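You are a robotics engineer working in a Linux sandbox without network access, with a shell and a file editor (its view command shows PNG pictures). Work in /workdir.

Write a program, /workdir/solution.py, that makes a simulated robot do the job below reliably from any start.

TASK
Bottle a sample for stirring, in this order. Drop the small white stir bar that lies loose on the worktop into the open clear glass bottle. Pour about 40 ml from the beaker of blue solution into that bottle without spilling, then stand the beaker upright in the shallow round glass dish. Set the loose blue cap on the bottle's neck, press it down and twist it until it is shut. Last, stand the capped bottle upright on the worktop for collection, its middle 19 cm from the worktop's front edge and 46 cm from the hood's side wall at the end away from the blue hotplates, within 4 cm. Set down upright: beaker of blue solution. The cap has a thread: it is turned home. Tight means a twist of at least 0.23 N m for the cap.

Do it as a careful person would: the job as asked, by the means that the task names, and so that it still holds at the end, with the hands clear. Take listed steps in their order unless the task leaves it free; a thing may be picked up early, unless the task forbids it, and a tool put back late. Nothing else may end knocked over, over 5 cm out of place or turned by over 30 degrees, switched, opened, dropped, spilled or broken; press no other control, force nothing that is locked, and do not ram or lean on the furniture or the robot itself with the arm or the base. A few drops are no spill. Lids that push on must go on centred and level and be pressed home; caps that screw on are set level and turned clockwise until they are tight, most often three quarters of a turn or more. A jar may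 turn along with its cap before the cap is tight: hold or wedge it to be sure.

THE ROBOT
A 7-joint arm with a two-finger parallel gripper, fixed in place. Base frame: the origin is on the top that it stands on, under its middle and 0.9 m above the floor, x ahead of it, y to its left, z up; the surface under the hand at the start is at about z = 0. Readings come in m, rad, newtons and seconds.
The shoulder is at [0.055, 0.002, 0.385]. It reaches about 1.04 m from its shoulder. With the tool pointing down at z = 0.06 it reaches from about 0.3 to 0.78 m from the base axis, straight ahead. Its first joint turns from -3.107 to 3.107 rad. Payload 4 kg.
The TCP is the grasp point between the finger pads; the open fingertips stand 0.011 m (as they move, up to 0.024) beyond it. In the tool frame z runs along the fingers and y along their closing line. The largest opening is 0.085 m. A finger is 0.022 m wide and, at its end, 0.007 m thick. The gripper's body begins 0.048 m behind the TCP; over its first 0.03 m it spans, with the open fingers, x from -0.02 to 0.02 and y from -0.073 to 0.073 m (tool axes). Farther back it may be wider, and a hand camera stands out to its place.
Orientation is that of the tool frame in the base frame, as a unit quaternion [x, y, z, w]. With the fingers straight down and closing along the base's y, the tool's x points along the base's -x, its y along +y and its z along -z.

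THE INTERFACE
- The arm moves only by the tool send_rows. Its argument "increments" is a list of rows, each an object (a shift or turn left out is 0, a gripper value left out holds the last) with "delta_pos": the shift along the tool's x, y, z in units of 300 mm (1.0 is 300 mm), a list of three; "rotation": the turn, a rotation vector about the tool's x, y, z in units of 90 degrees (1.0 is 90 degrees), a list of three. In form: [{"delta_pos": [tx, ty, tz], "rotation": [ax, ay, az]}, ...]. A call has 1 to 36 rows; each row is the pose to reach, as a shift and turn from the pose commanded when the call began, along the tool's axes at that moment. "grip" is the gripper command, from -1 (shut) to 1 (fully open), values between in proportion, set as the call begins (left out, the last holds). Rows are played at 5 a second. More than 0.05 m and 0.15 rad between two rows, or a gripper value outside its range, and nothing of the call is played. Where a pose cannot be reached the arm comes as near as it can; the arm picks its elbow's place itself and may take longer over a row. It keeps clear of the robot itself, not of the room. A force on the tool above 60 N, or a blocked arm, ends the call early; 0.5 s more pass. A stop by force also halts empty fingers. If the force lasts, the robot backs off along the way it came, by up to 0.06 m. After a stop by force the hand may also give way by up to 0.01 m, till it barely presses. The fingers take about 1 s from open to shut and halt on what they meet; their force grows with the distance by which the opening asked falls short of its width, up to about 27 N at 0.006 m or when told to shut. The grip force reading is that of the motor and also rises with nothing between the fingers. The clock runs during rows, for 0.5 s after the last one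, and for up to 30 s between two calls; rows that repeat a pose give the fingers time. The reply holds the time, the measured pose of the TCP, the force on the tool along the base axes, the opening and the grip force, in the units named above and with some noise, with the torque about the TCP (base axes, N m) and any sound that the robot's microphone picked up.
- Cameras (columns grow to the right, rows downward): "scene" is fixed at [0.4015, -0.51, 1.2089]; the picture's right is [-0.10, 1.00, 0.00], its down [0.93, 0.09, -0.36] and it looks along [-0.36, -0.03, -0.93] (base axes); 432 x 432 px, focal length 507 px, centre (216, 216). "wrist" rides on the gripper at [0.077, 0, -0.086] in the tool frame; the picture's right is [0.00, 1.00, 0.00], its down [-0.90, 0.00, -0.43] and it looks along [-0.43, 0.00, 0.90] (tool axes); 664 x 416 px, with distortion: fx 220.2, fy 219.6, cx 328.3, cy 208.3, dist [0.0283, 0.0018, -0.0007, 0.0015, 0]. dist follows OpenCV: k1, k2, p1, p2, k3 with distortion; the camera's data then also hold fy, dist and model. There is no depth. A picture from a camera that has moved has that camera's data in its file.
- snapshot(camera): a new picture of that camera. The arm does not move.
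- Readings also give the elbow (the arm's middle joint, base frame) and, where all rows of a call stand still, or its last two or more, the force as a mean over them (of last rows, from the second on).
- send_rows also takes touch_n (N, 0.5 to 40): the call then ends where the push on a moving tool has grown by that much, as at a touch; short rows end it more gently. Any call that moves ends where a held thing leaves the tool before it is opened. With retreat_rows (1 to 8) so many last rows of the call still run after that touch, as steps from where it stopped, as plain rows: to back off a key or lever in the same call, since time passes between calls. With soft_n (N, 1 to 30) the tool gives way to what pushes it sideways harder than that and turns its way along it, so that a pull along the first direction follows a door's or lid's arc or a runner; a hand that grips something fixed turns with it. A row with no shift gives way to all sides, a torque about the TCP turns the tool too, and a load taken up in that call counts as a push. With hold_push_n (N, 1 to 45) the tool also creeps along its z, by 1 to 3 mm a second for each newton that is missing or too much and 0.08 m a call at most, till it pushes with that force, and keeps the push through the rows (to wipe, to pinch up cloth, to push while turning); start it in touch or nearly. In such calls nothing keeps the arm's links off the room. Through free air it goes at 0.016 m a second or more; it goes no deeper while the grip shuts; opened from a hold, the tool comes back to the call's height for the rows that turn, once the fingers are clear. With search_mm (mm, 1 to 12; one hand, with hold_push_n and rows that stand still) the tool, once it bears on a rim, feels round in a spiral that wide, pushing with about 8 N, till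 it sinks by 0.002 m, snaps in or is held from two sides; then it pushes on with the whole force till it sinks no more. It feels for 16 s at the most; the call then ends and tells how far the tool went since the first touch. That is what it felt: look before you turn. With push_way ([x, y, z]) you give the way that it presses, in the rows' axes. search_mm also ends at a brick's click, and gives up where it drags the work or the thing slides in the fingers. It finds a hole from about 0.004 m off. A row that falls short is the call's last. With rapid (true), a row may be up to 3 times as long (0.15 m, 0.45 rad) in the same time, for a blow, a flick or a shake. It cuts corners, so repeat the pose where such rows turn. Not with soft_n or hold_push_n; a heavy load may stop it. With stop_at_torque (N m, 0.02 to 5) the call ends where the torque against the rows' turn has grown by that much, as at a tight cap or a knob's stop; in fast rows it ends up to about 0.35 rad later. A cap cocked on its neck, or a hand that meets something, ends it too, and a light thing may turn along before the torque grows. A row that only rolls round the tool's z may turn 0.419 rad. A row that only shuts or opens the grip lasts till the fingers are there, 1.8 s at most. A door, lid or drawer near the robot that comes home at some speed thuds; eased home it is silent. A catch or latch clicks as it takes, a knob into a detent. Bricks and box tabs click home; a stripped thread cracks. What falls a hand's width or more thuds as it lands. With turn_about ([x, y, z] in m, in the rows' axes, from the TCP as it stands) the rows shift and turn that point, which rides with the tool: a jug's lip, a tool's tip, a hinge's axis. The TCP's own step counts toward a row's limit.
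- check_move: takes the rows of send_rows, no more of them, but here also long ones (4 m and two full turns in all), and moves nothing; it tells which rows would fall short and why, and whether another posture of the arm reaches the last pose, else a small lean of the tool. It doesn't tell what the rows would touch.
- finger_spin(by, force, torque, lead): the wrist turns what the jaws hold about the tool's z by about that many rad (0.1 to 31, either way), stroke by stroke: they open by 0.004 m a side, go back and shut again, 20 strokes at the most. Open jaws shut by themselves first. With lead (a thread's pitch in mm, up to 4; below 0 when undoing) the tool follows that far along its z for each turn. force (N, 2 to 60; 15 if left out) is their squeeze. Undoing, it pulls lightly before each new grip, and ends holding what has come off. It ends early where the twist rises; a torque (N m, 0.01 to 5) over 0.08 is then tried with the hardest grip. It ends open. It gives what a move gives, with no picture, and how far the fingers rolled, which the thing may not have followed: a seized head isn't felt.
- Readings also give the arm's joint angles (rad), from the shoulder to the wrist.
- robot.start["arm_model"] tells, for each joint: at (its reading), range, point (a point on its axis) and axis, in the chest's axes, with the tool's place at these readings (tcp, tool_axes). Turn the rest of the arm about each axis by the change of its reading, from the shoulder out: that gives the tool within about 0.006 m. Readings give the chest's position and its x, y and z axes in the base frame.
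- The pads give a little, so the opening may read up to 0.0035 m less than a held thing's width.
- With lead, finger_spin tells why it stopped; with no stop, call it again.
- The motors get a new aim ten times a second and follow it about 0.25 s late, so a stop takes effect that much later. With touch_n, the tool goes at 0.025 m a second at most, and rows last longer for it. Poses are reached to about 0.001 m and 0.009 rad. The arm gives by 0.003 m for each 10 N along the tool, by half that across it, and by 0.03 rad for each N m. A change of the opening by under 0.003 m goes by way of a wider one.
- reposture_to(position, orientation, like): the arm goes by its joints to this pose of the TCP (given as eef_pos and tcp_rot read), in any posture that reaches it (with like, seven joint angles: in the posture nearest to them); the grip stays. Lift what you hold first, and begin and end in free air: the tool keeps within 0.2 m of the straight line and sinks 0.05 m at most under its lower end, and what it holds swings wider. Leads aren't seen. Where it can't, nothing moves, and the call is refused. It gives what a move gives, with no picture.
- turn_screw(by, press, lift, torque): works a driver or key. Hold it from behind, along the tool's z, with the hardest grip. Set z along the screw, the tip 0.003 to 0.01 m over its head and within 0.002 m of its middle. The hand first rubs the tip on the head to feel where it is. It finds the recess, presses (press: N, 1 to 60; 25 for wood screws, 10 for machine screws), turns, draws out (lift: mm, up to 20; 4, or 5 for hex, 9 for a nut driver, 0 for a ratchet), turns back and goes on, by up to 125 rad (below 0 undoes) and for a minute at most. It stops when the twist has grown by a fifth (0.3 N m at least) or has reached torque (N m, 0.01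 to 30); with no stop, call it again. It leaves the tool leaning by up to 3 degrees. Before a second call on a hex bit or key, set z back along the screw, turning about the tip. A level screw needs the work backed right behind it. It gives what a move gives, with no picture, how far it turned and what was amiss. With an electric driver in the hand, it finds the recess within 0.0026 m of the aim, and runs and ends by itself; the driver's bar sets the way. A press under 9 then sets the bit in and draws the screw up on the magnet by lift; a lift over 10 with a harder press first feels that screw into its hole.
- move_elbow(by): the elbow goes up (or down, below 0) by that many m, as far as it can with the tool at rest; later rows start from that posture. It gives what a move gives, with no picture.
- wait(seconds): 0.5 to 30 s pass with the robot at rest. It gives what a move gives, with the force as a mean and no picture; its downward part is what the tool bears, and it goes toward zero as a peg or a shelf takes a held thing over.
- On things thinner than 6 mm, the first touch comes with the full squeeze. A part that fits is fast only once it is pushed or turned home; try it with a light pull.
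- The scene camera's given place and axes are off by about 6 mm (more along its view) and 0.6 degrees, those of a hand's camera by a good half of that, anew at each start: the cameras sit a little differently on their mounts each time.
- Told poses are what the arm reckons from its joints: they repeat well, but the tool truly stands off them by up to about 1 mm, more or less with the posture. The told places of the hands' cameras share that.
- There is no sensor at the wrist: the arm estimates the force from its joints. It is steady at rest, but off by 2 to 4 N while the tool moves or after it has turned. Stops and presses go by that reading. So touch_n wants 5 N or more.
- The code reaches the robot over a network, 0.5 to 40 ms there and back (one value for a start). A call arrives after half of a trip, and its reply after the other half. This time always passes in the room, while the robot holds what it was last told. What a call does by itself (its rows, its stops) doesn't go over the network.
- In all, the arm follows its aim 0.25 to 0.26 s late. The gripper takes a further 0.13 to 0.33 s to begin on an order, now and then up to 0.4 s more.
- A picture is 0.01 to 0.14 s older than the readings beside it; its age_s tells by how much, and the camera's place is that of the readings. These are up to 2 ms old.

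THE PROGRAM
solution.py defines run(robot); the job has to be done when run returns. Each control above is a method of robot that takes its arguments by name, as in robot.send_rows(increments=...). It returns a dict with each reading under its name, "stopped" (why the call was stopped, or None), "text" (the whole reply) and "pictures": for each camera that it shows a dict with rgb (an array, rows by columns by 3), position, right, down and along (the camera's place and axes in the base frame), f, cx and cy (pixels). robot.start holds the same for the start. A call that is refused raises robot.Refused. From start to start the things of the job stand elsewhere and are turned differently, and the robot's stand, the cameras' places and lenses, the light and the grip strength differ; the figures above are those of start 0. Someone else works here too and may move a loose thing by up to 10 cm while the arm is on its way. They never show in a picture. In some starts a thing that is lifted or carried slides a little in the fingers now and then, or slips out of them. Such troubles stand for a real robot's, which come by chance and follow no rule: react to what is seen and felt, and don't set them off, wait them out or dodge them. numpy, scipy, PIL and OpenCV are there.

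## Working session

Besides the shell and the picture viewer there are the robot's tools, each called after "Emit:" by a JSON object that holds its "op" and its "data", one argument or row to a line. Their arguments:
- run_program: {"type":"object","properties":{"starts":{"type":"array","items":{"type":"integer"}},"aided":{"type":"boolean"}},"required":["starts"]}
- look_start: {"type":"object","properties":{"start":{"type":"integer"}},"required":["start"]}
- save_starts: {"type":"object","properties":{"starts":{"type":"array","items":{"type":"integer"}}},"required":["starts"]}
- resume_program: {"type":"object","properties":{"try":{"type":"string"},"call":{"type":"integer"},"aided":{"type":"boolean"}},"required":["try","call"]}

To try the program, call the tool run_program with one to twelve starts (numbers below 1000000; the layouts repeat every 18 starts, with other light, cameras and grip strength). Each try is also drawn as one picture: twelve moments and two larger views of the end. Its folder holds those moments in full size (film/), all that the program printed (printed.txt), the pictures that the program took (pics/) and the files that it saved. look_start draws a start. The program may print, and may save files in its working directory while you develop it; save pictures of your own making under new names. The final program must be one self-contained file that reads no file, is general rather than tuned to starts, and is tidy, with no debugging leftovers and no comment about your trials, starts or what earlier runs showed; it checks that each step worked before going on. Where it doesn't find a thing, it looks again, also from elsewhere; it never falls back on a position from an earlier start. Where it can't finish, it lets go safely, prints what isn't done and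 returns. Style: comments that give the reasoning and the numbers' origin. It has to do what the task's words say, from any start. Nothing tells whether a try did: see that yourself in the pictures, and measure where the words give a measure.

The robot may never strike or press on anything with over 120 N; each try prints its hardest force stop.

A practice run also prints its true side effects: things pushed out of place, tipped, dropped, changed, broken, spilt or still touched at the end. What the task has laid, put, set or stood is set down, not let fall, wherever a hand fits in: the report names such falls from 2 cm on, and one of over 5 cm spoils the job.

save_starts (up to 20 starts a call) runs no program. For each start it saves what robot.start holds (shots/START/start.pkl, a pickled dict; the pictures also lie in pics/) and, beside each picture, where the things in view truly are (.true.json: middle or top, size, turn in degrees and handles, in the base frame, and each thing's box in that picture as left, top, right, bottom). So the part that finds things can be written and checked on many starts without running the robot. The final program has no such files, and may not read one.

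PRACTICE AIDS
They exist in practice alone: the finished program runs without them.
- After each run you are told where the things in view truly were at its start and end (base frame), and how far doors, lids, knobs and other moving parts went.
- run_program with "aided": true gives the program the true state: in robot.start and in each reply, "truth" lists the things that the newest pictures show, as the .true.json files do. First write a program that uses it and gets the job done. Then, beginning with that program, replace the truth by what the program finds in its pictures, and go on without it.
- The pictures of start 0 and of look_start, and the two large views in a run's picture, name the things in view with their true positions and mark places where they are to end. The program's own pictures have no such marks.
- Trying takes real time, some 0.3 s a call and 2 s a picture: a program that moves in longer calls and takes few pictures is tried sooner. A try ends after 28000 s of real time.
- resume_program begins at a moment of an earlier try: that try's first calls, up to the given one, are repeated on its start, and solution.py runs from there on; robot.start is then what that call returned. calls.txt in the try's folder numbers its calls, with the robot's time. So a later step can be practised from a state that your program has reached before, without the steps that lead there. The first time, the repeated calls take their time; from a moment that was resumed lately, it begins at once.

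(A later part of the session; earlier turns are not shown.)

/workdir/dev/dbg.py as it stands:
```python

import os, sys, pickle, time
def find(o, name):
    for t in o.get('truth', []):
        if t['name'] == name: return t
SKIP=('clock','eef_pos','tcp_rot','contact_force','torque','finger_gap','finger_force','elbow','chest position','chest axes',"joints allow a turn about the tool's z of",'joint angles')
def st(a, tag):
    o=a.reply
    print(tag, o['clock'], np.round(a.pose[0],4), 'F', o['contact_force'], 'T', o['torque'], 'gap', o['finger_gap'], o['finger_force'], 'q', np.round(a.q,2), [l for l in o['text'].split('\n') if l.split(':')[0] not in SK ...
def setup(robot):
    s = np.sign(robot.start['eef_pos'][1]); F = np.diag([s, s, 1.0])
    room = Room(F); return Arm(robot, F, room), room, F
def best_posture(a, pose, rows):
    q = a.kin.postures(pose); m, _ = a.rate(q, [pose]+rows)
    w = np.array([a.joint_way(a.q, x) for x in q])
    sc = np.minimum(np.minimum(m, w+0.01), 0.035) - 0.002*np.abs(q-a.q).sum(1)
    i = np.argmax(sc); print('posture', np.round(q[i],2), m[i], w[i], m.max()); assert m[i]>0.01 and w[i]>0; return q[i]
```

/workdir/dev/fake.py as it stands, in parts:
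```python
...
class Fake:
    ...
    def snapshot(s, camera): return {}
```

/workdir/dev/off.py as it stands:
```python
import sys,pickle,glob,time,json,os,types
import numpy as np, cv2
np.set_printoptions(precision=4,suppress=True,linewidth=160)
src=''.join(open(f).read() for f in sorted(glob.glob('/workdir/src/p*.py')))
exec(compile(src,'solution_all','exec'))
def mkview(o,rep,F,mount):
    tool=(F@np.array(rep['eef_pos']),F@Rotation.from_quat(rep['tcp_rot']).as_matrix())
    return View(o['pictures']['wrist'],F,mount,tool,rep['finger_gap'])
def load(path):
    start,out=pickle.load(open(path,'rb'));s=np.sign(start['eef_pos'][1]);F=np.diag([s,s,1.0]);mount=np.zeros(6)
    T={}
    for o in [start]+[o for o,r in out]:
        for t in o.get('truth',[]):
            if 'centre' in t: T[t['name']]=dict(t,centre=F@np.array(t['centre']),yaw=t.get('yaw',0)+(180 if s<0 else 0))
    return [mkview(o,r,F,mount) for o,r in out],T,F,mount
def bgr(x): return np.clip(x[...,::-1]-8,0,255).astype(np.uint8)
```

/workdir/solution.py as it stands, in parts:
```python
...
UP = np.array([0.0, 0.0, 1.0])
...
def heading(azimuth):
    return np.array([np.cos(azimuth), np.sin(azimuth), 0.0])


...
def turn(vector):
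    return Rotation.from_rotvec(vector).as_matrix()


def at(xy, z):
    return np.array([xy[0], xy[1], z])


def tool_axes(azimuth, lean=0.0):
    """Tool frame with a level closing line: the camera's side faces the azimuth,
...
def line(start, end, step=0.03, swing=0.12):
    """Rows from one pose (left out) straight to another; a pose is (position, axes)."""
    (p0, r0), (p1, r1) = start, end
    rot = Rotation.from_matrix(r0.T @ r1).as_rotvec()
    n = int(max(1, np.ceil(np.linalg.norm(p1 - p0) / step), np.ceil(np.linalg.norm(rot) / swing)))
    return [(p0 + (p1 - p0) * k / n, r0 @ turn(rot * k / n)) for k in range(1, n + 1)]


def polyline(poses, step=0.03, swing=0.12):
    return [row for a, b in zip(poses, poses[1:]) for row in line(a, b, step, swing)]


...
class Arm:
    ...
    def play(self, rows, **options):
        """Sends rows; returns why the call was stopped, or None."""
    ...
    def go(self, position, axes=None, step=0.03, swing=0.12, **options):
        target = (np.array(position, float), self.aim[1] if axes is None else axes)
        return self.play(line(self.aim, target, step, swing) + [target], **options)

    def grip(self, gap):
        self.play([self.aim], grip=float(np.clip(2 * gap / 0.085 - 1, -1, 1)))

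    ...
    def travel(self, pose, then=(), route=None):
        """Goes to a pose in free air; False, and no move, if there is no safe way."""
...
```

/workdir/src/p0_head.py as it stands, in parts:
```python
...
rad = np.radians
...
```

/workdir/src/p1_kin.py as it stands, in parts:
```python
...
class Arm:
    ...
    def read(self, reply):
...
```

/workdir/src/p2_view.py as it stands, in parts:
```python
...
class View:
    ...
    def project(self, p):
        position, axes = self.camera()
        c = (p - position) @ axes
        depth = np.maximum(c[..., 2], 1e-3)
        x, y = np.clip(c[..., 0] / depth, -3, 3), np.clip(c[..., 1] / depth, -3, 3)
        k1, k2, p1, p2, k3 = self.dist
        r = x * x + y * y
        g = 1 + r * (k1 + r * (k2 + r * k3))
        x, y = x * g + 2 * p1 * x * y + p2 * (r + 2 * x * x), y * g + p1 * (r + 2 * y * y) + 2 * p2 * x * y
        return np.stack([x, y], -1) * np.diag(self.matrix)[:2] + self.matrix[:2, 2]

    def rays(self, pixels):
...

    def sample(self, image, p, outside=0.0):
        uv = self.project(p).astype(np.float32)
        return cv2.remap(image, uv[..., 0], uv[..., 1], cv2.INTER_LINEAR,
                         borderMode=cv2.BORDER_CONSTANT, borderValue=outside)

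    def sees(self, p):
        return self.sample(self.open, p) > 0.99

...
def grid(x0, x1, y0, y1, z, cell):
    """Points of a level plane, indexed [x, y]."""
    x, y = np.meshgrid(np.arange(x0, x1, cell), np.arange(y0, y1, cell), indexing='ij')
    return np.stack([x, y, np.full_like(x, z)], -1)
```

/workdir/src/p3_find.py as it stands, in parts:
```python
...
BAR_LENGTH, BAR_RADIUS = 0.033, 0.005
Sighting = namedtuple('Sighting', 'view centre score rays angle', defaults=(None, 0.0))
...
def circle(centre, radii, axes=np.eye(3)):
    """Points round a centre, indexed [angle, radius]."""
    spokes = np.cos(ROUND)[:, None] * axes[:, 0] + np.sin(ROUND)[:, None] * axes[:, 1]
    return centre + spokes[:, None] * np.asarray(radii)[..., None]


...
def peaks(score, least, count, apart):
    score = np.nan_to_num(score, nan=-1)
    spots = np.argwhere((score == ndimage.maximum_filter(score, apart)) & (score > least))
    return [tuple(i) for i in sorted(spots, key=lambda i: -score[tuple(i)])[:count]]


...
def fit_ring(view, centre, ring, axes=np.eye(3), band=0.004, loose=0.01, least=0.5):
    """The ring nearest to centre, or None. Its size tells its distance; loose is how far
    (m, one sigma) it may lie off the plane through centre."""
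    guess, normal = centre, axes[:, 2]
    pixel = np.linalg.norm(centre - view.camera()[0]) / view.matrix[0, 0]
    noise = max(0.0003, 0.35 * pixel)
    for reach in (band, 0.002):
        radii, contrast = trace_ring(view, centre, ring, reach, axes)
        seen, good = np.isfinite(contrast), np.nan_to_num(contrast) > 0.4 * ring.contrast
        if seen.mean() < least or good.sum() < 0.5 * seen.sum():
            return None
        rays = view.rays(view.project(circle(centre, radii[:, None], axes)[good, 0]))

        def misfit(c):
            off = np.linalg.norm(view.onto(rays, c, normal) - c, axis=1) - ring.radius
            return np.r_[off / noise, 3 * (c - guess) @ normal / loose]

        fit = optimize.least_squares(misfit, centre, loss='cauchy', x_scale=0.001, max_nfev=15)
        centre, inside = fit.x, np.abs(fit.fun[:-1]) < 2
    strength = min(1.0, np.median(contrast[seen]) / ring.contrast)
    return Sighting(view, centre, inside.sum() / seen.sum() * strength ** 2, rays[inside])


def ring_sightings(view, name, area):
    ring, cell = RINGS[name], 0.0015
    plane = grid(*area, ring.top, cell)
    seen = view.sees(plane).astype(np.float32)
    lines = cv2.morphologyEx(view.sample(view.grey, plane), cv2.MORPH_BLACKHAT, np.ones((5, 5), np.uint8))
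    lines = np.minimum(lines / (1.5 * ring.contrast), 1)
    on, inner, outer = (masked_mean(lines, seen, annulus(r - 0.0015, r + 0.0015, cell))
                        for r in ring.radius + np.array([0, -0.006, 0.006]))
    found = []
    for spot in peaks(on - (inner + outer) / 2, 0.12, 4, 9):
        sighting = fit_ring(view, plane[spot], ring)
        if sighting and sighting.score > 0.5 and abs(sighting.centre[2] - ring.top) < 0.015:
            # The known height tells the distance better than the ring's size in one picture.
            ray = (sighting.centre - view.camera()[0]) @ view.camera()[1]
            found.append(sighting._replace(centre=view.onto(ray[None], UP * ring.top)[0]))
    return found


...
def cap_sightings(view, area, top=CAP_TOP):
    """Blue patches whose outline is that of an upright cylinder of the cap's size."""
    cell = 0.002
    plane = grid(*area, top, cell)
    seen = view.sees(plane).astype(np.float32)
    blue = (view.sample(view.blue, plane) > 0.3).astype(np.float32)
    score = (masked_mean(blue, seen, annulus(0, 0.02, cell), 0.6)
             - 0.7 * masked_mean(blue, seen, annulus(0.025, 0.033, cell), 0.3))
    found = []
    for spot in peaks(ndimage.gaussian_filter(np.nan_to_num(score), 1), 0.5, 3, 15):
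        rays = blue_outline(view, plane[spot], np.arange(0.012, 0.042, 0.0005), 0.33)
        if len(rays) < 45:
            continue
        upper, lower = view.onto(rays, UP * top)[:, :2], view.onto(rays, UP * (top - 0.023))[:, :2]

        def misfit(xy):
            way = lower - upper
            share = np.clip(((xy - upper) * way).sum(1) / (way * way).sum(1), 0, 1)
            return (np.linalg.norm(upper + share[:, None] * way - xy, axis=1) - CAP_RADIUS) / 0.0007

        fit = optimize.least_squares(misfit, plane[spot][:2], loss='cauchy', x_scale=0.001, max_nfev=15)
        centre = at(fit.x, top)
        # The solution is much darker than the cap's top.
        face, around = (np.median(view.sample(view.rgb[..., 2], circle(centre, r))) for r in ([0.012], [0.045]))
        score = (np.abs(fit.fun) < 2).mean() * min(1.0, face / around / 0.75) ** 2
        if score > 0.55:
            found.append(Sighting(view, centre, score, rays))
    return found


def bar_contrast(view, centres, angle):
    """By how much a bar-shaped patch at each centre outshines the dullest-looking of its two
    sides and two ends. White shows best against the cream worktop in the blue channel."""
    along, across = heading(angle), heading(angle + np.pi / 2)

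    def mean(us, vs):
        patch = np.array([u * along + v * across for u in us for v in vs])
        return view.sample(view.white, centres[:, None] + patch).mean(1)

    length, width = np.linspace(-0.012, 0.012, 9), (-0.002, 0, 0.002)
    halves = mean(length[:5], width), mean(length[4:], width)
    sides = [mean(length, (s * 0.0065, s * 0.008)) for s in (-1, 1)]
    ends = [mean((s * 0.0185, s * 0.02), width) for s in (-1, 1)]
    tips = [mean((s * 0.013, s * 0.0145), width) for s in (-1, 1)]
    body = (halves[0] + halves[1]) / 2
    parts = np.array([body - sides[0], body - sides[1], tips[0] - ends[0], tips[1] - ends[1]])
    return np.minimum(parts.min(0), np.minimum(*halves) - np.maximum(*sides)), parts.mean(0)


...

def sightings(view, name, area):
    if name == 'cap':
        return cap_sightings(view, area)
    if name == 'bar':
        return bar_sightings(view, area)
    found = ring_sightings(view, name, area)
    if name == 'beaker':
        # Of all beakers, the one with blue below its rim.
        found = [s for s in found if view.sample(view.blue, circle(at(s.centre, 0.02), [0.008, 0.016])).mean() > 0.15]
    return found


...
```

View /workdir/view/a.png

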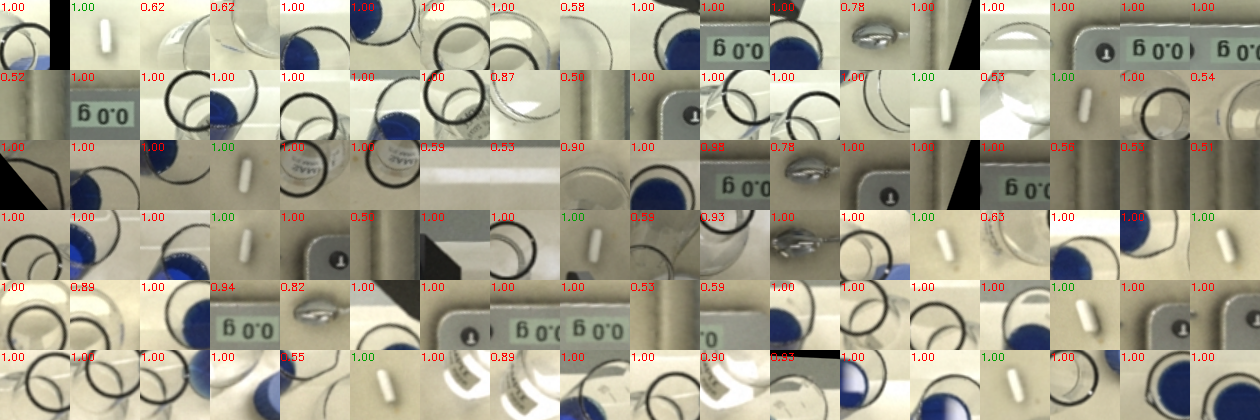

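```bash
cd /workdir; python3 - <<'E'
s=open('/workdir/src/p3_find.py').read()
a=s.index("def bar_contrast"); b=s.index("def sightings(")
s=s[:a]+'''def bar_template(angle, cell):
    """The bar from above: a bright capsule in a narrow shadow."""
    n = int(0.022 / cell)
    x, y = np.mgrid[-n:n + 1, -n:n + 1] * cell
    along, across = x * np.cos(angle) + y * np.sin(angle), y * np.cos(angle) - x * np.sin(angle)
    out = np.hypot(np.maximum(np.abs(along) - BAR_LENGTH / 2 + BAR_RADIUS, 0), across) - BAR_RADIUS
    return np.interp(out, [-0.0025, 0.0008, 0.006], [1, -0.5, 0]).astype(np.float32)


def bar_match(view, area, cell, angles):
    """Correlation of the plane at the bar's height with the bar at each angle, indexed [angle, x, y].
    White shows best against the cream worktop in the blue channel; slow changes of light are taken out."""
    plane = grid(*area, 0.007, cell)
    white = view.sample(view.white, plane)
    white -= cv2.blur(white, (int(0.025 / cell) | 1,) * 2)
    n = int(0.022 / cell)
    match = np.array([cv2.matchTemplate(white, bar_template(a, cell), cv2.TM_CCOEFF_NORMED) for a in angles])
    return match * ndimage.minimum_filter(view.sees(plane), n + 1)[n:-n, n:-n], plane[n:-n, n:-n]


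def bar_sightings(view, area):
    coarse = rad(np.arange(0, 180, 15))
    match, plane = bar_match(view, np.add(area, [-0.022, 0.022, -0.022, 0.022]), 0.002, coarse)
    found = []
    for spot in peaks(match.max(0), 0.45, 4, 15):
        angles = coarse[match[:, spot[0], spot[1]].argmax()] + rad(np.arange(-12, 13, 2))
        fine, points = bar_match(view, around(plane[spot], 0.026), 0.0005, angles)
        i, x, y = np.unravel_index(fine.argmax(), fine.shape)
        centre = points[x, y]
        # The bar is white, and no duller than the bare worktop round it.
        middle, ring = circle(centre, [0.002]), circle(centre, [0.024])
        shine = np.median(view.sample(view.white, middle)) - np.median(view.sample(view.white, ring))
        bare = np.median(view.sample(view.white, ring)) > np.log(view.worktop[2]) - 0.4
        if fine.max() > 0.5 and bare and shine > -0.02 and -0.05 < np.median(view.sample(view.blue, middle)) < 0.3:
            found.append(Sighting(view, centre, min(1.0, fine.max() / 0.8) ** 2, None, angles[i]))
    return found


'''+s[b:]
s=s.replace("""        face, around = (np.median(view.sample(view.rgb[..., 2], circle(centre, r))) for r in ([0.012], [0.045]))
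        score = (np.abs(fit.fun) < 2).mean() * min(1.0, face / around / 0.75) ** 2
""","""        face = np.median(view.sample(view.rgb[..., 2], circle(centre, [0.012])))
        score = (np.abs(fit.fun) < 2).mean() * min(1.0, face / view.worktop[2] / 0.75) ** 2
""")
s=s.replace("noise = max(0.0003, 0.35 * pixel)","noise = max(0.0004, 0.45 * pixel)")
open('/workdir/src/p3_find.py','w').write(s)
s=open('/workdir/src/p2_view.py').read()
s+='''
def around(centre, reach):
    return centre[0] - reach, centre[0] + reach, centre[1] - reach, centre[1] + reach

'''
s=s.replace("""        c = (p - position) @ axes
        depth = np.maximum(c[..., 2], 1e-3)
        x, y = np.clip(c[..., 0] / depth, -3, 3), np.clip(c[..., 1] / depth, -3, 3)
        k1, k2, p1, p2, k3 = self.dist
        r = x * x + y * y
        g = 1 + r * (k1 + r * (k2 + r * k3))
        x, y = x * g + 2 * p1 * x * y + p2 * (r + 2 * x * x), y * g + p1 * (r + 2 * y * y) + 2 * p2 * x * y
        return np.stack([x, y], -1) * np.diag(self.matrix)[:2] + self.matrix[:2, 2]
""","""        x, y, depth = (axes.T @ (p - position).reshape(-1, 3).T).astype(np.float32)
        depth = np.maximum(depth, 1e-3)
        x, y = np.clip(x / depth, -3, 3), np.clip(y / depth, -3, 3)
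        k1, k2, p1, p2, k3 = self.dist.tolist()
        (fx, _, cx), (_, fy, cy), _ = self.matrix.tolist()
        r = x * x + y * y
        g = 1 + r * (k1 + r * (k2 + r * k3))
        x, y = x * g + 2 * p1 * x * y + p2 * (r + 2 * x * x), y * g + p1 * (r + 2 * y * y) + 2 * p2 * x * y
        return np.stack([fx * x + cx, fy * y + cy], -1).reshape(p.shape[:-1] + (2,))
""")
s=s.replace("""        uv = self.project(p).astype(np.float32)
        return cv2.remap(image, uv[..., 0], uv[..., 1], cv2.INTER_LINEAR,
                         borderMode=cv2.BORDER_CONSTANT, borderValue=outside)""","""        return cv2.remap(image, self.project(p), None, cv2.INTER_LINEAR, borderMode=cv2.BORDER_CONSTANT)""").replace("def sample(self, image, p, outside=0.0)","def sample(self, image, p)")
open('/workdir/src/p2_view.py','w').write(s)
E
sed -i 's/^AREA=.*/AREA=(-0.15,0.27,0.15,1.04)/' dev/tfind.py; python3 dev/tfind.py runs/007_start*/survey.pkl | grep -v "bottle\|dish"
```

```text
runs/007_start12/survey.pkl
   beaker [-1.6  1.1] 77.3 [0.66 0.59 0.73 0.92] others [] (-2, np.float64(3.5))
   cap [-0.6 -0.1] 27.0 [0.73 0.89 0.98 0.98 0.88] others [] 
   bar [-1.5 -1. ] 7.0 [1.   0.69 1.  ] others [0.7  0.63 0.62 0.59] [1. 3. 1.]
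   mount [-5.1 -1.9  3.9 -5.3  1.6  2.1] front -0.171 wall 1.064 t 9.8
runs/007_start14/survey.pkl
   beaker [1.  0.7] 77.6 [0.72 0.66 0.72 0.91] others [] (2, np.float64(4.0))
   cap [ 0.5 -0.4] 27.0 [0.91 0.93 1.   1.   0.97] others [0.66] 
   bar [ 1.  -0.3] 7.0 [1. 1. 1. 1.] others [0.73 0.68 0.67 0.67] [-1.  1.  1. -1.]
   mount [ 2.  -1.1 -7.5 -4.6  1.   1.1] front -0.170 wall 1.064 t 9.8
runs/007_start15/survey.pkl
   beaker [0.3 1.1] 78.4 [0.58 0.52 0.64 0.78] others [] (-2, np.float64(4.2))
   cap [-0.1  1.6] 27.0 [0.81 0.99 1.   1.   0.99] others [0.6] 
   bar [-0.5  1. ] 7.0 [1.   0.87 1.  ] others [0.73 0.71 0.69 0.68] [0. 0. 0.]
   mount [ 2.1 -3.5  0.1 -1.4  7.4 -0.5] front -0.171 wall 1.068 t 10.5
runs/007_start3/survey.pkl
   beaker [-0.4  0.8] 77.6 [0.62 0.7  0.86 0.67] others [] (-3, np.float64(3.1))
   cap [ 0.1 -0.3] 27.0 [0.91 1.   1.   0.99] others [] 
   bar [ 0.5 -1. ] 7.0 [1.   0.99 1.  ] others [0.74 0.72 0.7  0.68] [0. 0. 0.]
   mount [ 1.1  1.5  5.8 -7.5 -4.9  2.6] front -0.170 wall 1.064 t 9.4
runs/007_start5/survey.pkl
   beaker [ 0.7 -1. ] 76.9 [0.61 0.6 ] others [] (0, np.float64(3.1))
   cap [ 0.5 -0.7] 27.0 [1.   0.94 1.   1.   1.  ] others [] 
   bar [-0.5 -1. ] 7.0 [1.   0.92 0.82] others [0.72 0.7  0.69 0.69] [-2. -2.  1.]
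   mount [ 0.3  1.6 -0.4 -2.8 -0.  -3.3] front -0.169 wall 1.064 t 8.8
runs/007_start7/survey.pkl
   beaker [-0.6  1. ] 76.9 [0.72 0.64 0.66 0.9  0.94] others [] (1, np.float64(4.1))
   cap [0.  0.8] 27.0 [0.86 1.   1.   0.73] others [0.68] 
   bar [-1.7  0.7] 7.0 [0.75 1.   0.7  0.85] others [0.8  0.78 0.75 0.73] [-2.  0.  0.  0.]
   mount [ 5.7 -1.3 -7.8 -2.7  1.7  3.9] front -0.171 wall 1.114 t 10.5
```

```bash
cd /workdir; python3 - <<'E'
s=open('/workdir/src/p3_find.py').read()
a=s.index("        # The bar is white, and no duller"); b=s.index("def sightings(")
s=s[:a]+'''        # The bar is white, no duller than the bare worktop round it, and unlike a gleam
        # along the worktop's lip it stops short at both ends.
        middle, ring = circle(centre, [0.002]), circle(centre, [0.024])
        level, bare = np.median(view.sample(view.white, middle)), np.median(view.sample(view.white, ring))
        ends = view.sample(view.white, centre + np.multiply.outer([[-0.0115, -0.0195], [0.0115, 0.0195]],
                                                                  heading(angles[i])))
        if (fine.max() > 0.5 and level > bare - 0.02 and bare > np.log(view.worktop[2]) - 0.4
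                and (ends[:, 0] - ends[:, 1]).min() > 0.04 and -0.05 < np.median(view.sample(view.blue, middle)) < 0.3):
            found.append(Sighting(view, centre, min(1.0, fine.max() / 0.8) ** 2, None, angles[i]))
    return found


'''+s[b:]
s=s.replace("sighting.score > 0.5 and abs","sighting.score > 0.42 and abs")
open('/workdir/src/p3_find.py','w').write(s)
E
python3 dev/tfind.py runs/007_start*/survey.pkl | grep "bar"
cat > dev/e5.py <<'E'
def snap(a, tag):
    o = a.robot.snapshot(camera='wrist'); pickle.dump((tag, o, a.reply), open('s_%s.pkl'%tag,'wb')); return o
def tr(a, *names):
    print('    ', [(t['name'][:6], t['centre'], t.get('yaw'), t.get('tilt')) for t in a.reply.get('truth',[]) if t['name'] in names])
def run(robot):
    a, room, F = setup(robot)
    T = lambda n: F@np.array(find(robot.start, n)['centre'])
    M, P = T('sample bottle'), T('long stir bar')
    room.things = {'bottle': [(M[:2], 0.035, 0.136)]}
    az = rad(find(robot.start,'long stir bar')['yaw']); R = tool_axes(az)
    g = at(P+0.008*heading(az), 0.026)
    assert a.travel((g+UP*0.2, R), line((g+UP*0.2,R),(g,R)))
    a.grip(0.03); a.go(g+UP*0.04); snap(a,'barpre'); a.go(g, step=0.01); st(a,'bar at'); snap(a,'barat')
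    a.grip(0); st(a,'grip'); a.go(g+UP*0.22); st(a,'lift'); snap(a,'barheld'); tr(a,'long stir bar')
    R = tool_axes(rad(150), rad(60)); end = np.array([-0.0245,0,0.0205])
    p = at(M,0.134)-0.004*heading(rad(150))-R@end
    assert a.travel((p+UP*0.06,R), line((p+UP*0.06,R),(p,R))); snap(a,'barover'); tr(a,'long stir bar')
    a.go(p, step=0.01); snap(a,'barin'); a.grip(0.022); st(a,'drop'); snap(a,'bardrop'); tr(a,'long stir bar')
    a.go(p+UP*0.08); a.grip(0.085)
    R=tool_axes(rad(130),rad(25)); assert a.travel((at(M,0.29)-R@[0.077,0,-0.086],R)); snap(a,'barcheck')
    C = np.array([0.01,0.62,0.026]); R = tool_axes(rad(180))
    o = at(M,0.138)
    assert a.travel((C+UP*0.2,R), polyline([(C+UP*0.2,R),(C,R),(C+UP*0.2,R),(at(M,0.2),R),(o,R),(o,tool_axes(rad(90))),(o,tool_axes(0))]))
    a.grip(0.07); a.go(C+UP*0.05); snap(a,'cappre'); a.go(C, step=0.01); a.grip(0); st(a,'cap'); snap(a,'capat')
    a.go(C+UP*0.18); a.go(at(M,0.19)); snap(a,'capover'); tr(a,'cap','sample bottle')
    a.go(at(M,0.17), step=0.01)
    a.go(at(M,0.13), step=0.002, touch_n=6); st(a,'touch'); snap(a,'captouch'); tr(a,'cap','sample bottle')
    a.play([a.aim]*5, hold_push_n=12, search_mm=4); st(a,'search'); tr(a,'cap','sample bottle')
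    for k in range(9):
        p,R=a.aim
        a.play([(p,R@turn(UP*0.1*(i+1))) for i in range(4)], hold_push_n=20); st(a,'turn%d'%k); tr(a,'cap','sample bottle')
E
cat src/p*.py dev/dbg.py dev/e5.py > solution.py
```

```text
   bar [-1.5 -1. ] 7.0 [1.   0.69 1.  ] others [0.7  0.59] [1. 3. 1.]
   bar [ 1.  -0.3] 7.0 [1. 1. 1. 1.] others [0.68 0.66 0.53] [-1.  1.  1. -1.]
   bar [-0.5  1. ] 7.0 [1.   0.87 1.  ] others [0.68 0.49] [0. 0. 0.]
   bar [ 0.5 -1. ] 7.0 [1.   0.99 1.  ] others [0.67 0.62 0.43] [0. 0. 0.]
   bar [-0.5 -1. ] 7.0 [1.   0.92 0.82] others [0.58 0.55 0.47] [-2. -2.  1.]
   bar [-1.7  0.7] 7.0 [0.75 1.   0.7  0.85] others [0.8  0.71 0.58] [-2.  0.  0.  0.]
```

Emit:
{"op": "run_program", "data": {
  "starts": [6],
  "aided": true
}}

```text
start 6: the program crashed; ended at 18 s after 11 calls; force stops 0; side effects: stir bar is still touched; picture: runs/008_start6/film.png
truly, at the start (base frame, m): long stir bar middle [-0.037, 0.408, 0.005], turned 81.0 degrees; sample bottle middle [0.031, 0.496, 0.068], turned 170.0 degrees; beaker of blue solution middle [0.058, 0.72, 0.038], turned -73.0 degrees; glass dish middle [-0.041, 0.772, 0.007], turned 178.0 degrees; hood worktop front top [0.015, 0.41, 0.0], turned -90.0 degrees; conical flask middle [0.21, 0.38, 0.073], turned -90.0 degrees; lab beaker middle [0.21, 0.26, 0.048], turned -50.0 degrees
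truly, at the end (base frame, m): long stir bar middle [-0.037, 0.408, 0.225], turned 81.0 degrees; sample bottle middle [0.031, 0.496, 0.068], turned 170.0 degrees; beaker of blue solution middle [0.058, 0.72, 0.038], turned -73.0 degrees; glass dish middle [-0.041, 0.772, 0.007], turned 178.0 degrees; hood worktop front top [0.015, 0.41, 0.0], turned -90.0 degrees; cap middle [0.01, 0.62, 0.013], turned -90.0 degrees; conical flask middle [0.21, 0.38, 0.073], turned -90.0 degrees; lab beaker middle [0.21, 0.26, 0.048], turned -50.0 degrees; beaker of water middle [0.21, 0.15, 0.048], turned -90.0 degrees; small funnel middle [0.33, 0.38, 0.048], turned -90.0 degrees; water valve middle [-0.193, 0.37, -0.148], turned to 0.0 degrees (shut 0.0, open 180.0); cork ring middle [0.335, 0.52, 0.015], turned -90.0 degrees
truly, parts that move: water valve turns from 0 (shut) to 180 (open) degrees: 0 at the start, 0 to 0 on the way, 0 at the end; nitrogen valve turns from 0 (shut) to 180 (open) degrees: 0 at the start, 0 to 0 on the way, 0 at the end
bar at 14.6 [-0.0358  0.4159  0.026 ] F [-0.1, -0.8, 1.4] T [0.38, 0.24, -0.24] gap 0.0305 0.1 q [ 1.6   0.96 -0.28  1.92  0.7   0.36 -1.02] []
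grip 15.9 [-0.0358  0.4159  0.026 ] F [0.1, -0.8, 1.8] T [0.44, 0.33, -0.23] gap 0.01 33.7 q [ 1.6   0.96 -0.28  1.92  0.7   0.36 -1.02] ['mean force: [0.24, -0.97, 1.71]']
lift 18.2 [-0.0352  0.4157  0.2465] F [1.4, 0.3, 1.5] T [0.06, 0.24, -0.17] gap 0.01 33.8 q [ 1.36  0.56 -0.64  1.8   0.41  0.92 -0.76] []
     [('long s', [-0.037, 0.408, 0.226], 81.0, 1)]
Traceback (most recent call last):
  File "solution.py", line 714, in run
    assert a.travel((p+UP*0.06,R), line((p+UP*0.06,R),(p,R))); snap(a,'barover'); tr(a,'long stir bar')
           ~~~~~~~~^^^^^^^^^^^^^^^^^^^^^^^^^^^^^^^^^^^^^^^^^^
  File "solution.py", line 320, in travel
    self.reposture(stop, q)
    ~~~~~~~~~~~~~~^^^^^^^^^
  File "solution.py", line 278, in reposture
    self.read(self.robot.reposture_to(position=(self.frame.T @ pose[0]).tolist(),
              ~~~~~~~~~~~~~~~~~~~~~~~^^^^^^^^^^^^^^^^^^^^^^^^^^^^^^^^^^^^^^^^^^^^
Refused: it found no way there; nothing moved
```

```bash
cd /workdir; cut -c1-400 $(ls -d runs/* | tail -1)/printed.txt | head -32
```

```text
bar at 14.6 [-0.0358  0.4159  0.026 ] F [-0.1, -0.8, 1.4] T [0.38, 0.24, -0.24] gap 0.0305 0.1 q [ 1.6   0.96 -0.28  1.92  0.7   0.36 -1.02] []
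grip 15.9 [-0.0358  0.4159  0.026 ] F [0.1, -0.8, 1.8] T [0.44, 0.33, -0.23] gap 0.01 33.7 q [ 1.6   0.96 -0.28  1.92  0.7   0.36 -1.02] ['mean force: [0.24, -0.97, 1.71]']
lift 18.2 [-0.0352  0.4157  0.2465] F [1.4, 0.3, 1.5] T [0.06, 0.24, -0.17] gap 0.01 33.8 q [ 1.36  0.56 -0.64  1.8   0.41  0.92 -0.76] []
     [('long s', [-0.037, 0.408, 0.226], 81.0, 1)]
Traceback (most recent call last):
  File "solution.py", line 714, in run
    assert a.travel((p+UP*0.06,R), line((p+UP*0.06,R),(p,R))); snap(a,'barover'); tr(a,'long stir bar')
           ~~~~~~~~^^^^^^^^^^^^^^^^^^^^^^^^^^^^^^^^^^^^^^^^^^
  File "solution.py", line 320, in travel
    self.reposture(stop, q)
    ~~~~~~~~~~~~~~^^^^^^^^^
  File "solution.py", line 278, in reposture
    self.read(self.robot.reposture_to(position=(self.frame.T @ pose[0]).tolist(),
              ~~~~~~~~~~~~~~~~~~~~~~~^^^^^^^^^^^^^^^^^^^^^^^^^^^^^^^^^^^^^^^^^^^^
Refused: it found no way there; nothing moved
```

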